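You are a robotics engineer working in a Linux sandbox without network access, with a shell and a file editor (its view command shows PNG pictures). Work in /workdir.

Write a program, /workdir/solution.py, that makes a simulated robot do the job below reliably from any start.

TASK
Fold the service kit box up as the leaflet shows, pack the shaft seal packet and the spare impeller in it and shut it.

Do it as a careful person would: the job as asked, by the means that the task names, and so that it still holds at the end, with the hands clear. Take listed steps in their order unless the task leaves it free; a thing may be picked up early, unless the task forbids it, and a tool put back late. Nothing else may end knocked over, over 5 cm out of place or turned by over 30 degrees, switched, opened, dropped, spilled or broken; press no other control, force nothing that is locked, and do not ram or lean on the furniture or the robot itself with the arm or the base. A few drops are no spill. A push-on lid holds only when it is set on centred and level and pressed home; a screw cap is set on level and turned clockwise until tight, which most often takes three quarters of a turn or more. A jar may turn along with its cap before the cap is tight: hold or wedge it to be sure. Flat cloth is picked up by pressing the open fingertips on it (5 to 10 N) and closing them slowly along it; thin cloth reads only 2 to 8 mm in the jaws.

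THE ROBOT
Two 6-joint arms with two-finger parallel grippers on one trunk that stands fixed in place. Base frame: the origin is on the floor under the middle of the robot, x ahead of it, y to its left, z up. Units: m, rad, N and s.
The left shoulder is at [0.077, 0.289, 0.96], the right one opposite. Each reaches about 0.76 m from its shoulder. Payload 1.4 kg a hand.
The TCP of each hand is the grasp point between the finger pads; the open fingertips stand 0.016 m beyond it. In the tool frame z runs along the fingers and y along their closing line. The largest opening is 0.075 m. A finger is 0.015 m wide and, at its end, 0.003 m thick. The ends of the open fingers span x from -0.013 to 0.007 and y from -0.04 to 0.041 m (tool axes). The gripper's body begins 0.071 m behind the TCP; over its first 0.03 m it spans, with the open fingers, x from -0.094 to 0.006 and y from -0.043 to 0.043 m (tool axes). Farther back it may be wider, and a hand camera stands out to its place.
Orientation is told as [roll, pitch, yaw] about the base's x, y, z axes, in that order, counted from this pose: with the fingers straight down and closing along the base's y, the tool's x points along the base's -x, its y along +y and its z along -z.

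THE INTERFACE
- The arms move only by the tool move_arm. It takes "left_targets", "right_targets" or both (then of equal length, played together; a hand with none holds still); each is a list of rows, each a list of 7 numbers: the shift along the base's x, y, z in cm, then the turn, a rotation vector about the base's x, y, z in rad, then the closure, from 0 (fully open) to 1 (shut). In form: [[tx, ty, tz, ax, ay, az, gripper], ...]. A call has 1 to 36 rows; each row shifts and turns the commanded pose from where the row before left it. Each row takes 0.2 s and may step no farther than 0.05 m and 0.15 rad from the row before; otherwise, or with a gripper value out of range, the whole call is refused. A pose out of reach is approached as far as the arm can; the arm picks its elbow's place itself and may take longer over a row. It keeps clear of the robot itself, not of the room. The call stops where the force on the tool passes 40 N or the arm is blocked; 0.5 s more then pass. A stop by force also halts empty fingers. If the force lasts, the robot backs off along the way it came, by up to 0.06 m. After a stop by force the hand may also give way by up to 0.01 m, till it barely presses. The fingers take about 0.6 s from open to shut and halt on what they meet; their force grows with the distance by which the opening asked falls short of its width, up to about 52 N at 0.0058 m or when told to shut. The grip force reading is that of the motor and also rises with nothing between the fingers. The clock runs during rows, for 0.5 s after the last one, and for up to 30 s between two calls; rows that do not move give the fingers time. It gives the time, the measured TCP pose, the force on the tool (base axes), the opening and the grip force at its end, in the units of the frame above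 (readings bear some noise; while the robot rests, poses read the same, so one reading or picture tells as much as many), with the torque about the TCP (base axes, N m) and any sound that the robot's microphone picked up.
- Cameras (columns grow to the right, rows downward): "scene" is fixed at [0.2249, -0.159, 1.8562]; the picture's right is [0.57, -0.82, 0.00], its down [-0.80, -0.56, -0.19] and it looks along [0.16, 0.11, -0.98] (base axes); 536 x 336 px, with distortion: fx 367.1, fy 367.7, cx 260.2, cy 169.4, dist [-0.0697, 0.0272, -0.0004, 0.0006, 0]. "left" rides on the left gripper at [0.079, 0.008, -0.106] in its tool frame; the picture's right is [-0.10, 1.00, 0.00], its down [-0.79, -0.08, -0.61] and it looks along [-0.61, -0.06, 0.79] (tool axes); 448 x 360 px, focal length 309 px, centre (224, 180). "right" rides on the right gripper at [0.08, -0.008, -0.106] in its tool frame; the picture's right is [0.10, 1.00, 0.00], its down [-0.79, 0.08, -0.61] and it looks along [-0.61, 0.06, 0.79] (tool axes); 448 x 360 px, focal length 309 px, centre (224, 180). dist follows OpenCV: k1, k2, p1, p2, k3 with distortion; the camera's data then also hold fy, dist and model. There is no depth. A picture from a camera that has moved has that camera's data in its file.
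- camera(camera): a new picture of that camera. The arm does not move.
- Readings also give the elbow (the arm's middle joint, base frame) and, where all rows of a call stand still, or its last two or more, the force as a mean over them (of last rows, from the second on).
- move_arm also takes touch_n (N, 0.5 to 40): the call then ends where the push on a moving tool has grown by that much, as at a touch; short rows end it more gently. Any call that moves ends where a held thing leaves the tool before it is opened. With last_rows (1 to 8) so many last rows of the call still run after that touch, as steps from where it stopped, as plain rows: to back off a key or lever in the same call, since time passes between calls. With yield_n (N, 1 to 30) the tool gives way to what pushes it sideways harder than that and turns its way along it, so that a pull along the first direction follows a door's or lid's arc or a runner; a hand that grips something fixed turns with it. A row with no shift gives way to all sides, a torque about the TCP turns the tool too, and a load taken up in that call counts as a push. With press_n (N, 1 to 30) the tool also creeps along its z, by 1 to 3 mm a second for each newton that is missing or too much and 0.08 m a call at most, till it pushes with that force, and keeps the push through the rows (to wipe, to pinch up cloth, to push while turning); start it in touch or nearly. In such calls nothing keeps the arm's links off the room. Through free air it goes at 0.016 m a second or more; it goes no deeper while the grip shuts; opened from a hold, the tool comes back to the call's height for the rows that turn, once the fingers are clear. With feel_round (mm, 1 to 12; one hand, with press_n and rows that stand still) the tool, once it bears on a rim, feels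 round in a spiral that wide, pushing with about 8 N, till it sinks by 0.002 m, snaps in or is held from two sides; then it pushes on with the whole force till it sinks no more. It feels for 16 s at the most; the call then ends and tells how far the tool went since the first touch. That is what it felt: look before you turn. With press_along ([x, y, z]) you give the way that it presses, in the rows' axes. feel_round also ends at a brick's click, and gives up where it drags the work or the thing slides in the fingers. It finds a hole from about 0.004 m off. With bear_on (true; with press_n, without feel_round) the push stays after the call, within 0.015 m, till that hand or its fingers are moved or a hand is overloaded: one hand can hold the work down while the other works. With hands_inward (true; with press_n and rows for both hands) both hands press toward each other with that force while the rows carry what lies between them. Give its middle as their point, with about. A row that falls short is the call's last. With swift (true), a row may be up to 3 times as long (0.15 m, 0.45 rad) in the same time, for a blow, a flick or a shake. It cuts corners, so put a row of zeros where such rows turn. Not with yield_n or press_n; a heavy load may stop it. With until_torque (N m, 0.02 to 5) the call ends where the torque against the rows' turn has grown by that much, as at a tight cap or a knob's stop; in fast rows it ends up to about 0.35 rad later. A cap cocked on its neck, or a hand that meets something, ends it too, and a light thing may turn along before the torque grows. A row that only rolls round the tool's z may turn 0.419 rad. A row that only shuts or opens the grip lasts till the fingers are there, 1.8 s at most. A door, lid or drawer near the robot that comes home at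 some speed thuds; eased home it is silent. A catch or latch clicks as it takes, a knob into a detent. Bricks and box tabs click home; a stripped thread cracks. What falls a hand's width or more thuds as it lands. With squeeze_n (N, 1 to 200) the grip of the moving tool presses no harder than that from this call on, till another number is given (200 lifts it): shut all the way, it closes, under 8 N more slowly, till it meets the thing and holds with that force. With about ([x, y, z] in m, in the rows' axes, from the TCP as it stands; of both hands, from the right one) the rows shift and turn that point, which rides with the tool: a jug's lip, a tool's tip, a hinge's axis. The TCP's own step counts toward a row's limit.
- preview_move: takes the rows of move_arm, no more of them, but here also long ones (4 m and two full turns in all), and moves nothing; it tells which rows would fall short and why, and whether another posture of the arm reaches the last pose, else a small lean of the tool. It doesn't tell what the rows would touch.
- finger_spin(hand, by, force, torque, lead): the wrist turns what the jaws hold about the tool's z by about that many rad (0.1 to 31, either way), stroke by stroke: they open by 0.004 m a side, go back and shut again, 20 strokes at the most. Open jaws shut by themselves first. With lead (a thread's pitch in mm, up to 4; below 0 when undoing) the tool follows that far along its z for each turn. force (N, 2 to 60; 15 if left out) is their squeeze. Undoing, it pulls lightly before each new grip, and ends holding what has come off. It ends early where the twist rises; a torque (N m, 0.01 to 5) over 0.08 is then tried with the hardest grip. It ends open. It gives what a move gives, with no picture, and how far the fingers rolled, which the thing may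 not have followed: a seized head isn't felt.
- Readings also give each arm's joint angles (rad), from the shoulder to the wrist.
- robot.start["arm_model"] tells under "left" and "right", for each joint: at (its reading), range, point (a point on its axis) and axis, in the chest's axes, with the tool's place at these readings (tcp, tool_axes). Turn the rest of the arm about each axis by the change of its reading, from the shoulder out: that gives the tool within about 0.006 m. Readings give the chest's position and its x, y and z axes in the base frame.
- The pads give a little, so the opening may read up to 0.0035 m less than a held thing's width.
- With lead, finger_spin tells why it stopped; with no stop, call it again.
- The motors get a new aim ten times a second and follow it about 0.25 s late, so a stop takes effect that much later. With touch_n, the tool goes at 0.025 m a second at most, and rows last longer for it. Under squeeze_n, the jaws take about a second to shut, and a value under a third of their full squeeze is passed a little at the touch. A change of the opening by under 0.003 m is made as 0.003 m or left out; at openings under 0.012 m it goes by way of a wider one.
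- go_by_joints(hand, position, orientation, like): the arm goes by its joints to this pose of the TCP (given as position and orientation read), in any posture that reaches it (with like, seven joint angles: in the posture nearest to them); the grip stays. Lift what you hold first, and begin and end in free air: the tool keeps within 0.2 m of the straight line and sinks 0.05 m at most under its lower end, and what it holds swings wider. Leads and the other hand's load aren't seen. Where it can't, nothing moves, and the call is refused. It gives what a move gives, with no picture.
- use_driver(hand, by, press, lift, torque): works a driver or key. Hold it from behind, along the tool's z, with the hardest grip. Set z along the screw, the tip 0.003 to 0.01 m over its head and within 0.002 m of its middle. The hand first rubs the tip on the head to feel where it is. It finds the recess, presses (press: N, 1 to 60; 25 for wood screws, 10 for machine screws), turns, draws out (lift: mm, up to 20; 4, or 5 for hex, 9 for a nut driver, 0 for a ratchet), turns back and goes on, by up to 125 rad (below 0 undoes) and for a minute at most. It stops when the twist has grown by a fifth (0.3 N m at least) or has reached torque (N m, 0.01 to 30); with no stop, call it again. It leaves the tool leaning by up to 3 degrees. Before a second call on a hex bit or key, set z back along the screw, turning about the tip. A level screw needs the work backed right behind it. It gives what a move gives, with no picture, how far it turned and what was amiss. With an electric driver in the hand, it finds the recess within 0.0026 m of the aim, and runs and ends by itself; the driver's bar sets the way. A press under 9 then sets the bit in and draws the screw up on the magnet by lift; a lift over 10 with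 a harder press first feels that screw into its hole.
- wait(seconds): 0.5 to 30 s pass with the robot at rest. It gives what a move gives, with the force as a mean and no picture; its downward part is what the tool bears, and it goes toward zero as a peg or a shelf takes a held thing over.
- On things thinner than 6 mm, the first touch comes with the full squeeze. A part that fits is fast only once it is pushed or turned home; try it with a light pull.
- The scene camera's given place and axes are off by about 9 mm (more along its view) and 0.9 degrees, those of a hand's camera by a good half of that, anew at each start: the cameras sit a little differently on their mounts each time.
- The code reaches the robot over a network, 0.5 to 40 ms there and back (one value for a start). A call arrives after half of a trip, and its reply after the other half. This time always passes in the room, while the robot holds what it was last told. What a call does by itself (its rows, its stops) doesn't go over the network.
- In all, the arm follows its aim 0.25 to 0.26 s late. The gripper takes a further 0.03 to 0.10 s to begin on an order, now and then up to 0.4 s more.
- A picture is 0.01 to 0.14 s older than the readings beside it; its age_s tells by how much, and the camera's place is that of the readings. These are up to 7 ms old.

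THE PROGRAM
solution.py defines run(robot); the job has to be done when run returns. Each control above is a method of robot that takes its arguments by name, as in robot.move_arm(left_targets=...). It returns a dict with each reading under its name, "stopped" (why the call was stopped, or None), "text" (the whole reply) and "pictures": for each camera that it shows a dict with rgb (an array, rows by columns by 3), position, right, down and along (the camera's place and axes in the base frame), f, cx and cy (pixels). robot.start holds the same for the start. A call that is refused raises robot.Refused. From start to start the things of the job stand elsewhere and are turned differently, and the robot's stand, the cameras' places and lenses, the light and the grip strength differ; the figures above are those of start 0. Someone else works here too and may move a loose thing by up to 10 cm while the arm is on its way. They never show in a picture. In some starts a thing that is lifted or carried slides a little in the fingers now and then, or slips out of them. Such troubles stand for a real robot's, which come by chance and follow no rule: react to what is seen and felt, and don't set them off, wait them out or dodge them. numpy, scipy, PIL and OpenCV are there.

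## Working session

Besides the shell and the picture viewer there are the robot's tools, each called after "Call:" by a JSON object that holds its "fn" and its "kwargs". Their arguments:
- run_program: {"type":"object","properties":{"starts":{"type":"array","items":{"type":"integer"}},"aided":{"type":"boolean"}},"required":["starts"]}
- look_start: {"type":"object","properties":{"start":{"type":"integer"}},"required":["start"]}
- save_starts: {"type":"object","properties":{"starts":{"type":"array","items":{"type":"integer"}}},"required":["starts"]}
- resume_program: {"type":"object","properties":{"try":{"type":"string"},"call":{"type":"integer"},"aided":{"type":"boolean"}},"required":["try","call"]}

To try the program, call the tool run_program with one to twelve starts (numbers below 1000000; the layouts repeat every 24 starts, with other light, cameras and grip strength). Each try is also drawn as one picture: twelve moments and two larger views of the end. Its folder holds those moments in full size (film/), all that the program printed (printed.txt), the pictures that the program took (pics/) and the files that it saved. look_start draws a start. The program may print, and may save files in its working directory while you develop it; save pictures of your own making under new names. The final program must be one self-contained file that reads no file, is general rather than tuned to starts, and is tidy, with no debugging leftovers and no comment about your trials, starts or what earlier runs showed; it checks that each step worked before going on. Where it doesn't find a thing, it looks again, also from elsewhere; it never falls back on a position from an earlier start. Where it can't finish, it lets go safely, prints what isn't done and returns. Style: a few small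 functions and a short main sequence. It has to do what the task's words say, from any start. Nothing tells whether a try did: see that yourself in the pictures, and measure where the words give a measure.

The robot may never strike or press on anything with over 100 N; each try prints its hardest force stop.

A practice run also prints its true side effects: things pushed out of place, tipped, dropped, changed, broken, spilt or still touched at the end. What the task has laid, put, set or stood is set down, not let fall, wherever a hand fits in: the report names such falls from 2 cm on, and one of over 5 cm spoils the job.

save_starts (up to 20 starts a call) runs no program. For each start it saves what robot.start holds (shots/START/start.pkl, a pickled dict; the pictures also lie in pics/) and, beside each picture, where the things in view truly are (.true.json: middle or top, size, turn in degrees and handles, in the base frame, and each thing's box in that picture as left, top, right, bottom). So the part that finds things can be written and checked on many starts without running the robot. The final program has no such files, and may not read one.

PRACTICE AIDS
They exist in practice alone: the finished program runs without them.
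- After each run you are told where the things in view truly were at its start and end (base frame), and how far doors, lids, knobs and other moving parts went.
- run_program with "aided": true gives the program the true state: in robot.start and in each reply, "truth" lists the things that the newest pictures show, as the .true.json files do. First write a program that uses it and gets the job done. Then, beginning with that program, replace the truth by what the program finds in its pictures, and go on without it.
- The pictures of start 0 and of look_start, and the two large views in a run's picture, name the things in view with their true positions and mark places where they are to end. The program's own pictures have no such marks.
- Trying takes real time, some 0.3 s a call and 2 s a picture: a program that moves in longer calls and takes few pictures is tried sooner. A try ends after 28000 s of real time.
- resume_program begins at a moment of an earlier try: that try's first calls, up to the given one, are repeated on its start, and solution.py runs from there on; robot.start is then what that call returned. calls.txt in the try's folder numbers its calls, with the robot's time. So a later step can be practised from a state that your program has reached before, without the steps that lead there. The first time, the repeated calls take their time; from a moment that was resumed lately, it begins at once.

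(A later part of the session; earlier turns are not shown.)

```bash
cd /workdir; cat dev/p1.py
```

```text
"""Fold the service kit box, pack the seal packet and the impeller in it, and shut it.

Lengths are in mm, angles in degrees (joint angles in rad), forces in N. The box frame has its origin on the
table under the middle of the base, X toward a side wall, Y toward the lid and Z up.
"""
import cv2
import numpy as np
from scipy.ndimage import gaussian_filter, map_coordinates
from scipy.spatial.transform import Rotation

DEG = np.pi / 180
X, Y, Z = np.eye(3)
HANDS = ("left", "right")
TABLE = 740.0


class Stuck(Exception):
    """A step cannot be completed."""


# ---------------------------------------------------------------- geometry

def vec(*v):
    return np.array(v, float)


def unit(v):
    return v / np.linalg.norm(v, axis=-1, keepdims=True)


def expm(v):
    return Rotation.from_rotvec(v).as_matrix()


def logm(R):
    return Rotation.from_matrix(R).as_rotvec()


def turn(axis, degrees):
    return expm(axis * degrees * DEG)


def heading(degrees):
    return vec(np.cos(degrees * DEG), np.sin(degrees * DEG), 0)


def upright(camera_side):
    """Tool axes with the fingers straight down and the camera toward the given heading."""
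    x = heading(camera_side)
    return np.stack([x, np.cross(-Z, x), -Z], 1)


class View:
    """A pinhole camera with its picture."""

    def __init__(self, picture, position=None, axes=None):
        self.rgb = picture["rgb"].astype(np.float32)
        self.position = 1000 * np.array(picture["position"]) if position is None else position
        self.axes = np.stack([picture[k] for k in ("right", "down", "along")], 1) if axes is None else axes
        self.focal = vec(picture["f"], picture.get("fy", picture["f"]))
        self.centre = vec(picture["cx"], picture["cy"])
        self.dist = picture.get("dist")

    def project(self, points):
        local = (points - self.position) @ self.axes
        xy = local[..., :2] / np.maximum(local[..., 2:], 1)
        if self.dist is not None:
            k1, k2, p1, p2, k3 = self.dist[:5]
            x, y = xy[..., 0], xy[..., 1]
            r2 = np.minimum(x * x + y * y, 2)
            radial = 1 + r2 * (k1 + r2 * (k2 + r2 * k3))
            xy = np.stack([x * radial + 2 * p1 * x * y + p2 * (r2 + 2 * x * x),
                           y * radial + 2 * p2 * x * y + p1 * (r2 + 2 * y * y)], -1)
        return xy * self.focal + self.centre


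def sample(image, uv, outside=0.0):
    return map_coordinates(image, [uv[..., 1], uv[..., 0]], order=1, cval=outside)


# ---------------------------------------------------------------- the blank

CARD = 3.0
SIDE, EAR, END, LID, FLAP, WING = 86.5, 73.2, 76.6, 129.7, 272.0, 82.0


def blank_panels():
    """name: (parent, point on the crease, folding axis, outline), all as the blank lies flat."""
    def both(half):
        return half + [(-x, y) for x, y in half[::-1]]

    panels = {
        "base": (None, (0, 0), X, both([(SIDE, -END), (SIDE, END)])),
        "front": ("base", (0, -END), -X, both([(88, -129.6), (88, -END)])),
        "top": ("front", (0, -129.6), -X, both([(86, -136.5), (86, -129.6)])),
        "inner": ("top", (0, -136.5), -X, both([(81.2, -185.8), (84.4, -136.5)])),
        "back": ("base", (0, END), X, both([(88, END), (88, LID)])),
        "lid": ("back", (0, LID), X, both([(WING, LID), (WING, FLAP)])),
        "flap": ("lid", (0, FLAP), X, both([(74, FLAP), (62, 316.7)])),
    }
    for m, tag in ((1, "+"), (-1, "-")):
        panels["side" + tag] = ("base", (m * SIDE, 0), -m * Y,
                                [(m * x, y) for x, y in ((SIDE, -EAR), (140, -EAR), (140, EAR), (SIDE, EAR))])
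        for n, end in ((-1, "front"), (1, "back")):
            outline = ((90, EAR), (138, EAR), (138, 112), (128, 132), (90, 132))
            panels[f"{end} ear{tag}"] = ("side" + tag, (0, n * EAR), n * X, [(m * x, n * y) for x, y in outline])
        outline = ((WING, 135.5), (92, 137.5), (103, 146), (116, 163.5), (127.5, 184), (127.5, 247), (WING, 265.5))
        panels["wing" + tag] = ("lid", (m * WING, 0), -m * Y, [(m * x, y) for x, y in outline])
    return panels


PANELS = blank_panels()
NAMES = list(PANELS)


def outline_sides(outline):
    """Start, end and outward normal of each side of a convex outline."""
    a = np.array(outline, float)
    b = np.roll(a, -1, 0)
    normal = unit((b - a)[:, ::-1] * [1, -1])
    return a, b, normal * np.sign(np.sum(normal * (a - a.mean(0)), 1))[:, None]


def blank_edges(spacing=4.0):
    """Points along the outlines: place, outward normal, panel, and the crease they lie on (0 for a cut edge)."""
    rows = []
    for i, (name, (_, _, _, outline)) in enumerate(PANELS.items()):
        for a, b, normal in zip(*outline_sides(outline)):
            crease = 0
            for j, (parent, point, axis, _) in enumerate(PANELS.values()):
                on_line = abs(normal @ axis[:2]) < 0.01 and abs(normal @ (a - point)) < 0.5
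                if j and on_line and (j == i or parent == name):
                    crease = j
            length = np.linalg.norm(b - a)
            for u in np.arange(3, length - 2, spacing):
                p = a + (b - a) * u / length
                tab = name == "inner" and normal[1] < -0.99 and 27 < abs(p[0]) < 68
                if not tab:
                    rows.append([*p, CARD / 2, *normal, 0, i, crease])
    rows = np.array(rows)
    return rows[:, :3], rows[:, 3:6], rows[:, 6].astype(int), rows[:, 7].astype(int)


EDGE_POINT, EDGE_NORMAL, EDGE_PANEL, EDGE_CREASE = blank_edges()
OUTLINES = [outline_sides(p[3]) for p in PANELS.values()]
MOVES = np.eye(len(NAMES), dtype=bool)
for _i, (_parent, *_) in enumerate(PANELS.values()):
    if _parent:
        MOVES[_i] |= MOVES[NAMES.index(_parent)]


def fold_up(origin, yaw, angles):
    """Rotation and shift of every panel, and point and axis of its crease, for the given crease angles."""
    rotations, shifts, points, axes = [], [], [], []
    for (parent, point, axis, _), angle in zip(PANELS.values(), angles):
        i = NAMES.index(parent) if parent else None
        R, t = (rotations[i], shifts[i]) if parent else (turn(Z, yaw), origin)
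        point = vec(*point, CARD / 2)
        points.append(R @ point + t)
        axes.append(R @ axis)
        rotations.append(R @ turn(axis, angle if parent else 0))
        shifts.append(points[-1] - rotations[-1] @ point)
    return tuple(map(np.array, (rotations, shifts, points, axes)))


def first_hit(eye, targets, rotations, shifts, skip):
    """How far along each ray (1 at its target) the nearest panel other than `skip` is met."""
    nearest = np.full(len(targets), np.inf)
    for i, (R, t, (corners, _, normals)) in enumerate(zip(rotations, shifts, OUTLINES)):
        start, ray = (eye - t) @ R, (targets - eye) @ R
        reach = (CARD / 2 - start[2]) / np.where(np.abs(ray[:, 2]) < 1e-6, 1e-6, ray[:, 2])
        at = start[:2] + reach[:, None] * ray[:, :2]
        inside = (at @ normals.T - np.sum(corners * normals, 1) < 1).all(1)
        nearest = np.where(inside & (reach > 0) & (skip != i), np.minimum(nearest, reach), nearest)
    return nearest


# ---------------------------------------------------------------- the arms

LINKS = np.array([[0, 0, 0], [20, 0, 0], [0, 0, 264], [-60, 0, 245], [0, 0, 74], [0, 0, 0]], float)
JOINT_AXES = np.array([Z, Y, Y, Y, X, Z])
WRIST_TO_TCP = vec(44, 0, 166.3)
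JOINT_LOW = vec(-2.58, -1.53, 0.3, -1.536, -1.53, -2.059)
JOINT_HIGH = vec(2.58, 2.05, 3.05, 1.536, 1.53, 2.059)
STIFFNESS = 1000 * vec(80, 80, 80, 10, 10, 10)
FRICTION = vec(0.003, 0.013, 0.009, 0.007, 0.0085, 0.007)
DROOP = vec(0, 0.003, -0.007, 0.003, 0, 0)
TIP = vec(0, 0, 16)
OPEN = 75.0


def chain(shoulder, joints):
    """TCP, tool axes, and the axis and a point of every joint, for any number of postures."""
    turns = expm((JOINT_AXES * joints[..., None]).reshape(-1, 3)).reshape(*joints.shape, 3, 3)
    R, p, axes, points = np.broadcast_to(np.eye(3), turns[..., 0, :, :].shape), shoulder, [], []
    for k in range(6):
        p = p + R @ LINKS[k]
        axes.append(R @ JOINT_AXES[k])
        points.append(p)
        R = R @ turns[..., k, :, :]
    return p + R @ WRIST_TO_TCP, R, np.stack(axes, -2), np.stack(points, -2)


def solve(shoulder, tcp, R):
    """Joint angles for any number of poses, and the margin (rad) that each keeps to the arm's limits."""
    wrist = tcp - R @ WRIST_TO_TCP - shoulder
    swing = np.arctan2(wrist[..., 1], wrist[..., 0])
    c, s = np.cos(swing)[..., None], np.sin(swing)[..., None]
    ahead, aside = c * R[..., 0, :] + s * R[..., 1, :], c * R[..., 1, :] - s * R[..., 0, :]
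    pitch = np.arctan2(ahead[..., 2], R[..., 2, 2]) % (2 * np.pi)
    out = np.hypot(wrist[..., 0], wrist[..., 1]) - LINKS[1, 0] - LINKS[4, 2] * np.sin(pitch)
    up = wrist[..., 2] - LINKS[4, 2] * np.cos(pitch)
    upper, fore = LINKS[2, 2], np.linalg.norm(LINKS[3])
    stretch = (out ** 2 + up ** 2 - upper ** 2 - fore ** 2) / (2 * upper * fore)
    bend = np.arccos(np.clip(stretch, -1, 1))
    lift = np.arctan2(out, up) - np.arctan2(fore * np.sin(bend), upper + fore * np.cos(bend))
    elbow = bend - np.arctan2(LINKS[3, 0], LINKS[3, 2])
    joints = np.stack([swing, lift, elbow, pitch - lift - elbow, -np.arcsin(np.clip(aside[..., 2], -1, 1)),
                       np.arctan2(aside[..., 0], aside[..., 1])], -1)
    margin = np.minimum(joints - JOINT_LOW, JOINT_HIGH - joints).min(-1)
    return joints, np.minimum(margin, 2 * (0.98 - stretch))


def gravity_load(shoulder, joints):
    """The weight's torque on each joint, scaled to about one."""
    tcp, R, axes, points = chain(shoulder, joints)
    masses = ((1.0, points[1:3].mean(0), 2), (1.0, points[2:4].mean(0), 3), (0.85, points[4], 4),
              (0.7, tcp + R @ vec(-40, 0, -110), 6))
    torque = sum((np.arange(6) < n) * np.sum(np.cross(at - points, -9.81 * kg * Z) * axes, 1) for kg, at, n in masses)
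    return torque / vec(1000, 6000, 3000, 1000, 1000, 1000)


class Arm:
    """One arm: its readings, its calibration, and the rows that bring a point of the hand to a goal."""

    # joint offsets, sag of four joints, camera shift and camera turn
    SPREAD = np.r_[[1.3 * DEG] * 3, [2 * DEG] * 3, [0.5 * DEG] * 4, [5.0] * 3, [0.5 * DEG] * 3]
    USUAL = np.r_[[0] * 6, vec(0.5, 0.2, 1.0, 1.0) * DEG, [0] * 6]

    def __init__(self, name, start, calibration):
        self.name, self.cal = name, calibration
        self.shoulder = 1000 * np.array(start["chest position"]) + vec(60, 300 if name == "left" else -300, 0)
        self.read(start)
        tcp, R = chain(self.shoulder, self.joints)[:2]
        view = View(start["pictures"][name])
        self.mount = (view.position - tcp) @ R, R.T @ view.axes
        self.point, self.width = TIP, self.opening
        self.fingers = None
        self.rest()

    def read(self, reply):
        R = Rotation.from_euler("xyz", reply[self.name + "_orientation"]).as_matrix() @ upright(180)
        self.joints = solve(self.shoulder, 1000 * np.array(reply[self.name + "_position"]), R)[0]
        self.opening = 1000 * reply[self.name + "_gripper_width"]

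    def rest(self):
        """Take the measured posture as the commanded one."""
        self.aim, self.sent = self.joints, self.joints
        self.sliding, self.force = np.zeros(6), np.zeros(3)

    def slack(self, joints):
        return self.cal[:6] + np.r_[0, self.cal[6:10], 0] * gravity_load(self.shoulder, joints)

    def pose(self, joints=None):
        """Where the chosen point of the hand truly is, and the tool axes."""
        joints = self.joints if joints is None else joints
        tcp, R = chain(self.shoulder, joints + self.slack(joints))[:2]
        return tcp + R @ self.point, R

    def camera(self):
        """Place and axes of the hand camera, and how both change with the calibration."""
        tcp, R, axes, points = chain(self.shoulder, self.joints + self.slack(self.joints))
        position = tcp + R @ (self.mount[0] + self.cal[10:13])
        twists = np.c_[np.cross(axes, position - points), axes]
        sag = (twists * gravity_load(self.shoulder, self.joints)[:, None])[1:5]
        change = np.r_[twists, sag, np.kron(np.eye(2), R.T)]
        return position, R @ expm(self.cal[13:16]) @ self.mount[1], change.T

    def push(self):
        """The force that the hand exerts, from how far the joints are held back."""
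        tcp, R, axes, points = chain(self.shoulder, self.joints)
        lever = np.cross(axes, tcp + R @ self.point - points) / (STIFFNESS * FRICTION)[:, None]
        lag = (self.sent - self.joints - DROOP) / FRICTION - 0.7 * self.sliding
        return np.linalg.lstsq(lever, lag, rcond=None)[0]

    def row(self, p, R, force, width):
        """One row toward a true pose, led by what friction and the wanted force will hold the joints back."""
        joints, margin = solve(self.shoulder, p - R @ self.point, R)
        if margin < -0.08:
            raise Stuck(f"a pose is out of the {self.name} arm's reach")
        _, _, axes, points = chain(self.shoulder, joints)
        aim = joints - self.slack(joints)
        self.sliding = np.clip(self.sliding + (aim - self.aim) / 0.004, -1, 1)
        lead = np.cross(axes, p - points) @ force / STIFFNESS + FRICTION * self.sliding + DROOP
        sent = np.clip(aim + lead, JOINT_LOW + 0.01, JOINT_HIGH - 0.01)
        (p0, R0), (p1, R1) = chain(self.shoulder, self.sent)[:2], chain(self.shoulder, sent)[:2]
        self.aim, self.sent, self.force, self.width = aim, sent, force, width
        return [*map(float, (p1 - p0) / 10), *map(float, logm(R1 @ R0.T)), float(np.clip(1 - width / OPEN, 0, 1))]


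def finger_hull(side, opening):
    """Corners of one finger in the tool frame."""
    corners = [(6, 0, 16), (-6, 0, 16), (6, 3, 16), (-6, 3, 16), (7, 0, -65), (7, 32, -42), (7, 32, -65),
               (-70, 0, -42), (-70, 32, -42)]
    return np.array(corners, float) * [1, side, 1] + side * opening / 2 * Y


def hand_hulls(arm):
    """Convex pieces that cover the hand and the forearm, in the base frame."""
    tcp, R, _, points = chain(arm.shoulder, arm.joints + arm.slack(arm.joints))
    cube = np.array([[x, y, z] for x in (-1, 1) for y in (-1, 1) for z in (-1, 1)], float)
    hulls = [tcp + finger_hull(side, arm.opening) @ R.T for side in (1, -1)]
    hulls.append(tcp + (vec(-44, 0, -115) + cube * [52, 58, 55]) @ R.T)
    hulls.append(tcp + (vec(50, 0, -125) + cube * [60, 25, 25]) @ R.T)
    return hulls + [np.r_[a + 40 * cube, b + 40 * cube] for a, b in zip(points[1:4], points[2:5])]


def covered(view, hulls, margin):
    """The pixels that convex pieces hide, widened by a margin."""
    mask = np.zeros(view.rgb.shape[:2], np.uint8)
    for hull in hulls:
        hull = np.concatenate([hull, (hull[:, None] + hull[None]).reshape(-1, 3) / 2])
        hull = hull[(hull - view.position) @ view.axes[:, 2] > 15]
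        if len(hull):
            cv2.fillConvexPoly(mask, cv2.convexHull(view.project(hull).astype(np.int32)), 1)
    return cv2.dilate(mask, cv2.getStructuringElement(cv2.MORPH_ELLIPSE, (2 * margin + 1,) * 2)) > 0


# ---------------------------------------------------------------- what is known of the box and the arms

class Belief:
    """A Kalman estimate of the box's place, its crease angles and both arms' calibration, fed by pictures."""

    PLACE, ANGLES = slice(0, 4), slice(4, 4 + len(NAMES))
    CAL = {"left": slice(ANGLES.stop, ANGLES.stop + 16), "right": slice(ANGLES.stop + 16, ANGLES.stop + 32)}

    def __init__(self, start):
        self.x = np.r_[0, 0, TABLE, 0, np.zeros(len(NAMES)), Arm.USUAL, Arm.USUAL]
        self.cov = np.diag(np.r_[15, 15, 3, 3, np.full(len(NAMES), 0.05), Arm.SPREAD, Arm.SPREAD] ** 2)
        self.arms = {name: Arm(name, start, self.x[self.CAL[name]]) for name in HANDS}

    @property
    def origin(self):
        return self.x[:3].copy()

    @property
    def axes(self):
        return turn(Z, self.x[3])

    @property
    def angles(self):
        return self.x[self.ANGLES]

    def place_box(self, place, yaw):
        """Adopt a rough place."""
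        self.x[:2], self.x[3] = place[:2], yaw
        self.loosen(6, 2)

    def angle(self, name):
        return self.x[self.ANGLES][NAMES.index(name)]

    def expect(self, name, angle, spread):
        """Replace what is known of a crease."""
        i = self.ANGLES.start + NAMES.index(name)
        self.x[i], self.cov[i], self.cov[:, i] = angle, 0, 0
        self.cov[i, i] = spread ** 2

    def loosen(self, shift, twist):
        """Allow for the box having slid."""
        self.cov[self.PLACE, self.PLACE] += np.diag(vec(shift, shift, 0, twist) ** 2)

    def folded(self):
        return fold_up(self.origin, self.x[3], self.x[self.ANGLES])

    def hand_view(self, name, picture, jitter=np.zeros(6)):
        position, axes, _ = self.arms[name].camera()
        return View(picture, position + jitter[:3], expm(jitter[3:]) @ axes)

    def motion_in(self, view, name, points):
        """How the pixels of fixed points move with the state and with the camera's own jitter."""
        pixel = np.stack([view.project(points + 0.01 * e) - view.project(points) for e in np.eye(3)], -1) / 0.01
        jitter = -np.concatenate([pixel, np.cross((points - view.position)[:, None], pixel)], -1)
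        state = np.zeros((len(points), 2, len(self.x)))
        state[..., self.CAL[name]] = jitter @ self.arms[name].camera()[2]
        return pixel, np.concatenate([state, jitter], -1)

    def see_fingertips(self, name, pictures):
        """Fix the camera's mount by the tips of the open fingers, which stay dark in every picture."""
        arm = self.arms[name]
        brightest = np.max([gaussian_filter(p["rgb"].mean(2), 0.6) for p in pictures], 0)
        tips = np.array([[5.5, side * 39.5, 16] for side in (1, -1)])

        def pixels(cal):
            return View(pictures[0], arm.mount[0] + cal[10:13], expm(cal[13:16]) @ arm.mount[1]).project(tips).ravel()

        found = []
        for u, v in pixels(np.zeros(16)).reshape(2, 2).astype(int):
            patch = brightest[v - 55:v + 75, u - 55:u + 55]
            level = (np.percentile(patch, 3) + np.percentile(patch[:15], 50)) / 2
            labels = cv2.connectedComponents((patch < level).astype(np.uint8))[1]
            finger = np.isin(labels, labels[-1][labels[-1] > 0])
            top = np.flatnonzero(finger.sum(1) >= 2)
            if not len(top) or top[0] < 3:
                return False
            rows = slice(top[0] - 1, top[0] + 3)
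            column = np.nonzero(finger[rows])[1].mean()
            profile = sample(patch, np.c_[np.full(50, column), top[0] - 3 + np.arange(50) / 10])
            found += [u - 55 + column, v - 55 + top[0] - 3 + np.argmax(profile < level) / 10]
        for _ in range(1):
            H = np.zeros((4, len(self.x)))
            H[:, self.CAL[name]] = np.stack([pixels(arm.cal + 1e-4 * e) - pixels(arm.cal) for e in np.eye(16)], 1) / 1e-4
            gain = self.cov @ H.T @ np.linalg.inv(H @ self.cov @ H.T + 0.5 ** 2 * np.eye(4))
            self.x += gain @ (found - pixels(arm.cal))
            self.cov -= gain @ H @ self.cov
        return True

    def visible_edges(self, view, hidden):
        """Outline points that this camera sees, their image normals, and whether card lies behind them."""
        rotations, shifts, _, _ = self.folded()
        R = rotations[EDGE_PANEL]
        points = np.einsum("nij,nj->ni", R, EDGE_POINT) + shifts[EDGE_PANEL]
        outward, face = np.einsum("nij,nj->ni", R, EDGE_NORMAL), R[:, :, 2]
        facing = np.sum(unit(view.position - points) * face, 1)
        points += (np.sign(facing) * CARD / 2)[:, None] * face
        uv = view.project(points)
        normal = unit((view.project(points + 0.1 * np.cross(outward, face)) - uv)[:, ::-1] * [1, -1] + 1e-9)
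        normal *= np.sign(np.sum((view.project(points + 0.1 * outward) - uv) * normal, 1))[:, None]
        seen = (EDGE_CREASE == 0) & (np.abs(facing) > 0.2) & ((points - view.position) @ view.axes[:, 2] > 40)
        seen &= sample(hidden, uv, 1) < 0.5
        seen &= first_hit(view.position, points, rotations, shifts, EDGE_PANEL) > 0.99
        on_card = np.isfinite(first_hit(view.position, points + 5 * outward, rotations, shifts, EDGE_PANEL))
        return points[seen], uv[seen], normal[seen], EDGE_PANEL[seen], on_card[seen]

    def see_box(self, name, picture):
        """Fit the box's outline to a hand camera's picture. Returns the share of the outline that agrees."""
        n = len(self.x)
        drift = np.zeros(n)
        drift[self.CAL[name]][:6] = 0.04 * DEG
        prior = np.r_[self.x, np.zeros(6)]
        information = np.linalg.inv(np.pad(self.cov + np.diag(drift ** 2), (0, 6))
                                    + np.diag(np.r_[np.zeros(n), [0.6] * 3, [0.12 * DEG] * 3] ** 2))
        state, cov = prior.copy(), np.linalg.inv(information)
        view = self.hand_view(name, picture)
        own = self.arms[name]
        other = self.arms[HANDS[name == "left"]]
        hidden = covered(view, hand_hulls(own)[:3], 8) | covered(view, hand_hulls(other), 8)
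        hidden = hidden.astype(np.float32)
        brown = gaussian_filter(view.rgb[..., 0] - view.rgb[..., 2], 0.8)
        for shrink in (1, 0.8, 0.6, 0.4, 0.25, 0.15, 0.08, 0.04, 0.02):
            view = self.hand_view(name, picture, state[n:])
            points, uv, normal, panel, on_card = (a for a in self.visible_edges(view, hidden))
            points, uv, normal, panel = (a[~on_card] for a in (points, uv, normal, panel))
            if len(points) < 10:
                break
            pixel, H = self.motion_in(view, name, points)
            _, _, creases, axes = self.folded()
            H[..., :3] = pixel
            H[..., 3] = np.einsum("nij,nj->ni", pixel, np.cross(Z, points - self.origin)) * DEG
            swing = np.cross(axes, points[:, None] - creases) * MOVES[panel][..., None] * DEG
            H[..., self.ANGLES][..., 1:] = np.einsum("nij,nkj->nik", pixel, swing[:, 1:])
            H = np.einsum("ni,nik->nk", normal, H)
            reach = np.clip(3 * shrink * np.sqrt(np.sum(H @ cov * H, 1)), 3, 60)
            offset, strength = nearest_edge(brown, hidden, uv, normal, reach)
            found = strength > 0.2 * np.percentile(brown, 95)
            step = np.zeros(n + 6)
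            for k in range(10):
                scale = np.maximum(0.7, reach * (1 if k < 2 else 0.2))
                weight = found / (1 + ((offset - H @ step) / scale) ** 2) ** 2 / (reach / 2) ** 2
                total = information + (H.T * weight) @ H
                step = np.linalg.solve(total, (H.T * weight) @ offset - information @ (state - prior))
            state += step
            self.x[:] = state[:n]
        else:
            agree = found & (np.abs(offset - H @ step) < 1.5)
            self.last_fit = view, uv, agree
            if agree.mean() > 0.4:
                self.cov = np.linalg.inv(total)[:n, :n]
                return agree.mean()
        self.x[:] = prior[:n]
        return 0.0


def nearest_edge(image, hidden, uv, normal, reach):
    """Offset and size of the clearest drop in the image along each normal, near ones preferred."""
    steps = np.arange(-reach.max() - 2, reach.max() + 2.1, 0.5)
    line = uv[:, None] + normal[:, None] * steps[:, None]
    values, blocked = sample(image, line), sample(hidden, line, 1) > 0
    drop = np.where(blocked[:, :-6] | blocked[:, 6:], 0, values[:, :-6] - values[:, 6:])
    steps = steps[3:-3]
    away = np.abs(steps) / reach[:, None]
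    best = np.clip(np.where(away <= 1, drop * (1 - 0.4 * away), -1).argmax(1), 1, len(steps) - 2)
    before, peak, after = (drop[np.arange(len(uv)), best + k] for k in (-1, 0, 1))
    fine = np.clip(0.5 * (before - after) / np.minimum(before - 2 * peak + after, -1e-6), -1, 1)
    return steps[best] + 0.5 * fine, peak
```

```bash
cd /workdir; cat dev/p2.py; cat dev/p1b.py
```

```text
from p1b import *
import re


# ---------------------------------------------------------------- moving

class Rig:
    """The robot: moves are queued for each hand, in the box frame, and then played together."""
    adrift = set()
    tone = {}

    def __init__(self, robot):
        self.robot = robot
        self.belief = Belief(robot.start)
        self.arms = self.belief.arms
        self.rows = {name: [] for name in HANDS}
        self.origin, self.axes = np.zeros(3), np.eye(3)

    def use_box_frame(self):
        self.origin, self.axes = self.belief.origin, self.belief.axes

    def at(self, name, commanded=False):
        """Place and axes of the hand's working point in the box frame."""
        arm = self.arms[name]
        p, R = arm.pose(arm.aim if commanded else None)
        return (p - self.origin) @ self.axes, self.axes.T @ R

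    def push(self, name):
        return self.arms[name].push() @ self.axes

    def to(self, name, p=None, R=None, force=None, width=None, speed=60, spin=30):
        """Queue a straight move of the working point; what is left out stays as it is."""
        arm = self.arms[name]
        p0, R0 = self.at(name, commanded=True)
        force0, width0 = arm.force @ self.axes, arm.width
        shift = np.zeros(3) if p is None else p - p0
        rotation = np.zeros(3) if R is None else logm(R @ R0.T)
        more = np.zeros(3) if force is None else force - force0
        seconds = np.linalg.norm([shift / speed, rotation / (spin * DEG), more / 15], axis=1).max()
        count = max(1, int(np.ceil(seconds / 0.2)))
        for u in np.arange(1, count + 1) / count:
            self.rows[name].append(arm.row(
                self.origin + self.axes @ (p0 + u * shift), self.axes @ expm(u * rotation) @ R0,
                self.axes @ (force0 + u * more), width0 if width is None else width0 + u * (width - width0)))

    def stay(self, name, count=1):
        closure = float(np.clip(1 - self.arms[name].width / OPEN, 0, 1))
        self.rows[name] += [[0.0] * 6 + [closure]] * count

    def travel(self, name, p, R, width=None):
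        """Queue a move through free air, joint by joint, that does not sink below both of its ends."""
        arm = self.arms[name]
        start = arm.aim + arm.slack(arm.aim)
        goal = solve(arm.shoulder, self.origin + self.axes @ (p - R @ arm.point), self.axes @ R)[0]
        share = np.linspace(0, 1, 25)
        poses = [chain(arm.shoulder, start + u * (goal - start))[:2] for u in share]
        length = sum(max(np.linalg.norm(b[0] - a[0]) / 36, np.linalg.norm(logm(b[1] @ a[1].T)) / 0.11)
                     for a, b in zip(poses, poses[1:]))
        count = int(length * 1.15) + 1
        for u in np.arange(1, count + 1) / count:
            tcp, axes = chain(arm.shoulder, start + u * (goal - start))[:2]
            self.rows[name].append(arm.row(tcp + axes @ arm.point, axes, np.zeros(3),
                                           arm.width if width is None else width))

    def play(self, **options):
        """Send what is queued."""
        count = max(map(len, self.rows.values()))
        for name in HANDS:
            if self.rows[name]:
                self.stay(name, count - len(self.rows[name]))
        rows, self.rows = {n: r for n, r in self.rows.items() if r}, {name: [] for name in HANDS}
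        for i in range(0, count, 36):
            reply = self.note(self.robot.move_arm(**{n + "_targets": r[i:i + 36] for n, r in rows.items()}, **options))
            if reply["stopped"]:
                for name in rows:
                    self.arms[name].rest()
                raise Stuck("a move was cut short: " + reply["stopped"])
            for metres, radians in re.findall(r"short by ([\d.]+) m and ([\d.]+) rad", reply["text"]):
                self.adrift.update(rows)
                if float(metres) > 0.02 or float(radians) > 0.06:
                    raise Stuck("a move fell short")

    def resync(self, name):
        """In free air, make the commanded pose a known one again."""
        arm = self.arms[name]
        tcp, R = chain(arm.shoulder, arm.joints)[:2]
        orientation = Rotation.from_matrix(R @ upright(180).T).as_euler("xyz")
        arm.rest()
        self.note(self.robot.go_by_joints(hand=name, position=list(tcp / 1000), orientation=list(orientation)))
        self.adrift.discard(name)

    def note(self, reply):
        for name, arm in self.arms.items():
            if name + "_position" in reply:
                arm.read(reply)
        self.grip = {name: reply.get(name + "_grasp_force", 0) for name in HANDS}
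        return reply

    def picture(self, camera):
        return self.note(self.robot.camera(camera=camera))["pictures"][camera]

    def look(self, name):
        """Refresh the belief from this hand's camera."""
        picture, belief = self.picture(name), self.belief
        share = belief.see_box(name, picture)
        if share < 0.75:
            overview = Overview(belief.hand_view(name, picture), self.arms.values(), self.tone.get(name))
            place, yaw, agrees = overview.find_box(belief.origin, belief.x[3] + np.arange(-30, 31, 2), belief.angles)
            if agrees > 0.7 and np.linalg.norm(place - belief.origin) < 130:
                belief.place_box(place, yaw)
                share = belief.see_box(name, picture)
        self.use_box_frame()
        return share

    def joints_for(self, name, p, R):
        """Joint angles and reach margin for poses of the fingertips in the box frame."""
        return solve(self.arms[name].shoulder, self.origin + (p - R @ TIP) @ self.axes.T, self.axes @ R)


def leaning(toward, degrees):
    """The turn that makes fingers that point down point toward a heading."""
    return turn(np.cross(heading(toward), Z), degrees)


def calibrate(rig, name):
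    """Look at the flat blank from several postures to learn where this arm and its camera truly are."""
    axes = np.array([leaning(toward, lean) @ upright(side) for lean in (10, 28)
                     for toward in range(0, 360, 45) for side in range(0, 360, 30)])
    places = 110 * Z - 40 * axes[:, :, 2] * [1, 1, 0]
    joints, margin = rig.joints_for(name, places, axes)
    usable = np.flatnonzero((margin > 0.12) & (np.abs(joints[:, 5]) < 1.4))
    wrists = joints[usable, 3:] * [1, 1, 0.5]
    chosen = [np.linalg.norm(wrists - wrists.mean(0), axis=1).argmin()]
    while len(chosen) < 5:
        chosen.append(np.linalg.norm(wrists[:, None] - wrists[chosen], axis=2).min(1).argmax())
    pictures = []
    for i in sorted(usable[chosen], key=lambda i: joints[i, 5]):
        rig.travel(name, places[i], axes[i], width=OPEN)
        rig.stay(name)
        rig.play()
        pictures.append(rig.picture(name))
        print(name, rig.belief.see_box(name, pictures[-1]))
    rig.belief.see_fingertips(name, pictures)
    rig.use_box_frame()
from p1 import *


# ---------------------------------------------------------------- the table seen from above

CELL = 4.0
GRID = np.stack([*np.meshgrid(np.arange(0, 1000, CELL), np.arange(-600, 720, CELL), indexing="ij"),
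                 np.full((250, 330), TABLE)], -1)


def cells(points):
    """Column and row in the grid."""
    return ((points[..., :2] - GRID[0, 0, :2]) / CELL)[..., ::-1]


def disc(radius):
    return cv2.getStructuringElement(cv2.MORPH_ELLIPSE, (2 * int(radius) + 1,) * 2)


def grown(mask, radius):
    return cv2.dilate(mask.astype(np.uint8), disc(radius)) > 0


def blobs(mask, smallest_radius):
    """The connected parts of a mask, largest first, without what is thin."""
    count, labels, stats, _ = cv2.connectedComponentsWithStats(
        cv2.morphologyEx(mask.astype(np.uint8), cv2.MORPH_OPEN, disc(smallest_radius)))
    return [labels == 1 + i for i in np.argsort(-stats[1:, cv2.CC_STAT_AREA])[:12]]


def filled(mask):
    """The convex hull of a mask."""
    hull = np.zeros(mask.shape, np.uint8)
    if mask.any():
        cv2.fillConvexPoly(hull, cv2.convexHull(cv2.findNonZero(mask.astype(np.uint8))), 1)
    return hull > 0


def distance_to(mask):
    return CELL * cv2.distanceTransform((~mask).astype(np.uint8), cv2.DIST_L2, 5)


def tones(view):
    """Warmth (red over blue) and lightness of every pixel, as logarithms."""
    level = np.log(gaussian_filter(view.rgb, (0.7, 0.7, 0)) + 4)
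    return level[..., 0] - level[..., 2], level.mean(2)


def table_tone(warmth, lightness):
    """Warmth and lightness of the table, which is the coolest large and bright area."""
    bright = lightness > np.percentile(lightness, 90) - 0.6
    counts, edges = np.histogram(warmth[bright], np.arange(-0.6, 1, 0.01))
    counts = gaussian_filter(counts.astype(float), 1.5)
    peaks = (counts >= np.roll(counts, 1)) & (counts >= np.roll(counts, -1)) & (counts > 0.3 * counts.max())
    tone = edges[peaks.argmax()] + 0.005
    return tone, np.median(lightness[bright & (np.abs(warmth - tone) < 0.03)])


def silhouette(eye, origin, yaw, angles):
    """The grid cells that the box hides from a camera."""
    mask = np.zeros(GRID.shape[:2], np.uint8)
    for R, t, (corners, _, _) in zip(*fold_up(origin, yaw, angles)[:2], OUTLINES):
        ray = np.c_[corners, np.full(len(corners), CARD)] @ R.T + t - eye
        spots = cells(eye + ray * (TABLE - eye[2]) / np.minimum(ray[:, 2:], -1))
        cv2.fillConvexPoly(mask, np.round(16 * spots).astype(np.int32), 1, shift=4)
    return mask > 0


class Overview:
    """A picture laid out on the table's plane."""

    def __init__(self, view, arms, tone=None):
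        self.eye = view.position
        uv = view.project(GRID)
        hidden = covered(view, [hull for arm in arms for hull in hand_hulls(arm)], 4)
        self.seen = (sample(hidden.astype(np.float32), uv, 1) < 0.5) & ((GRID - self.eye) @ view.axes[:, 2] > 30)
        warmth, lightness = (sample(image, uv) for image in tones(view))
        ahead = self.seen & (GRID[..., 0] > 300) & (GRID[..., 0] < 750) & (np.abs(GRID[..., 1]) < 400)
        self.tone = tone or table_tone(warmth[ahead], lightness[ahead])
        self.warmth, self.lightness = warmth - self.tone[0], lightness - self.tone[1]

    def find_box(self, origin, yaws, angles):
        """The place and yaw at which the box's silhouette covers the most card, and how much of it agrees."""
        card = (np.clip((self.warmth - 0.33) / 0.1, -1, 1) * self.seen * (self.lightness > -1.2)).astype(np.float32)
        card[self.seen & (self.lightness <= -1.2)] = -0.3
        column, row = np.round(cells(origin)).astype(int)
        origin, best = GRID[row, column], (-np.inf,)
        for yaw in yaws:
            shape = silhouette(self.eye, origin, yaw, angles)
            kernel = 2 * shape.astype(np.float32) - grown(shape, 4)
            rows, columns = np.nonzero(kernel)
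            top, left = min(rows.min(), row), min(columns.min(), column)
            response = cv2.filter2D(card, -1, kernel[top:rows.max() + 1, left:columns.max() + 1],
                                    anchor=(int(column - left), int(row - top)), borderType=cv2.BORDER_CONSTANT)
            at = np.unravel_index(response.argmax(), response.shape)
            best = max(best, (response[at], yaw, at))
        place = GRID[best[2]]
        shape = silhouette(self.eye, place, best[1], angles) & self.seen
        return place, best[1], np.sum(card[shape] > 0) / max(shape.sum(), 800)

    def find_furniture(self, box):
        """The table's top and the standing leaflet, given the cells that the box hides."""
        lit = self.seen & (self.lightness > -0.6)
        bare = blobs(lit & (np.abs(self.warmth) < 0.06) | box, 3)
        cream = blobs(lit & (self.warmth > 0.08) & ~grown(box, 5) & filled(bare[0] | (GRID[..., 0] > 600)), 3)
        return filled(bare[0] & ~box), filled(cream[0]) if cream and cream[0].sum() > 600 else np.zeros_like(box)

    def find_items(self, allowed):
        """The middles of the blue packet and of the brass impeller, where they are seen."""
        found = {}
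        for name, mask, area, height in (("packet", self.warmth < -0.1, 70 * 50, 18),
                                         ("impeller", self.warmth > 0.07, np.pi * 27 ** 2, 16)):
            mask = cv2.morphologyEx((mask & self.seen & allowed).astype(np.uint8), cv2.MORPH_CLOSE, disc(2))
            parts = [b for b in blobs(mask, 3) if 0.4 < b.sum() * CELL ** 2 / area < 3]
            if parts:
                part = min(parts, key=lambda b: abs(np.log(b.sum() * CELL ** 2 / area / 1.3)) + 2 - 2 * b.sum() / filled(b).sum())
                ray = GRID[part].mean(0) - self.eye
                found[name] = (self.eye + ray * (1 + height / 2 / ray[2])) * [1, 1, 0] + TABLE * Z
        return found
```

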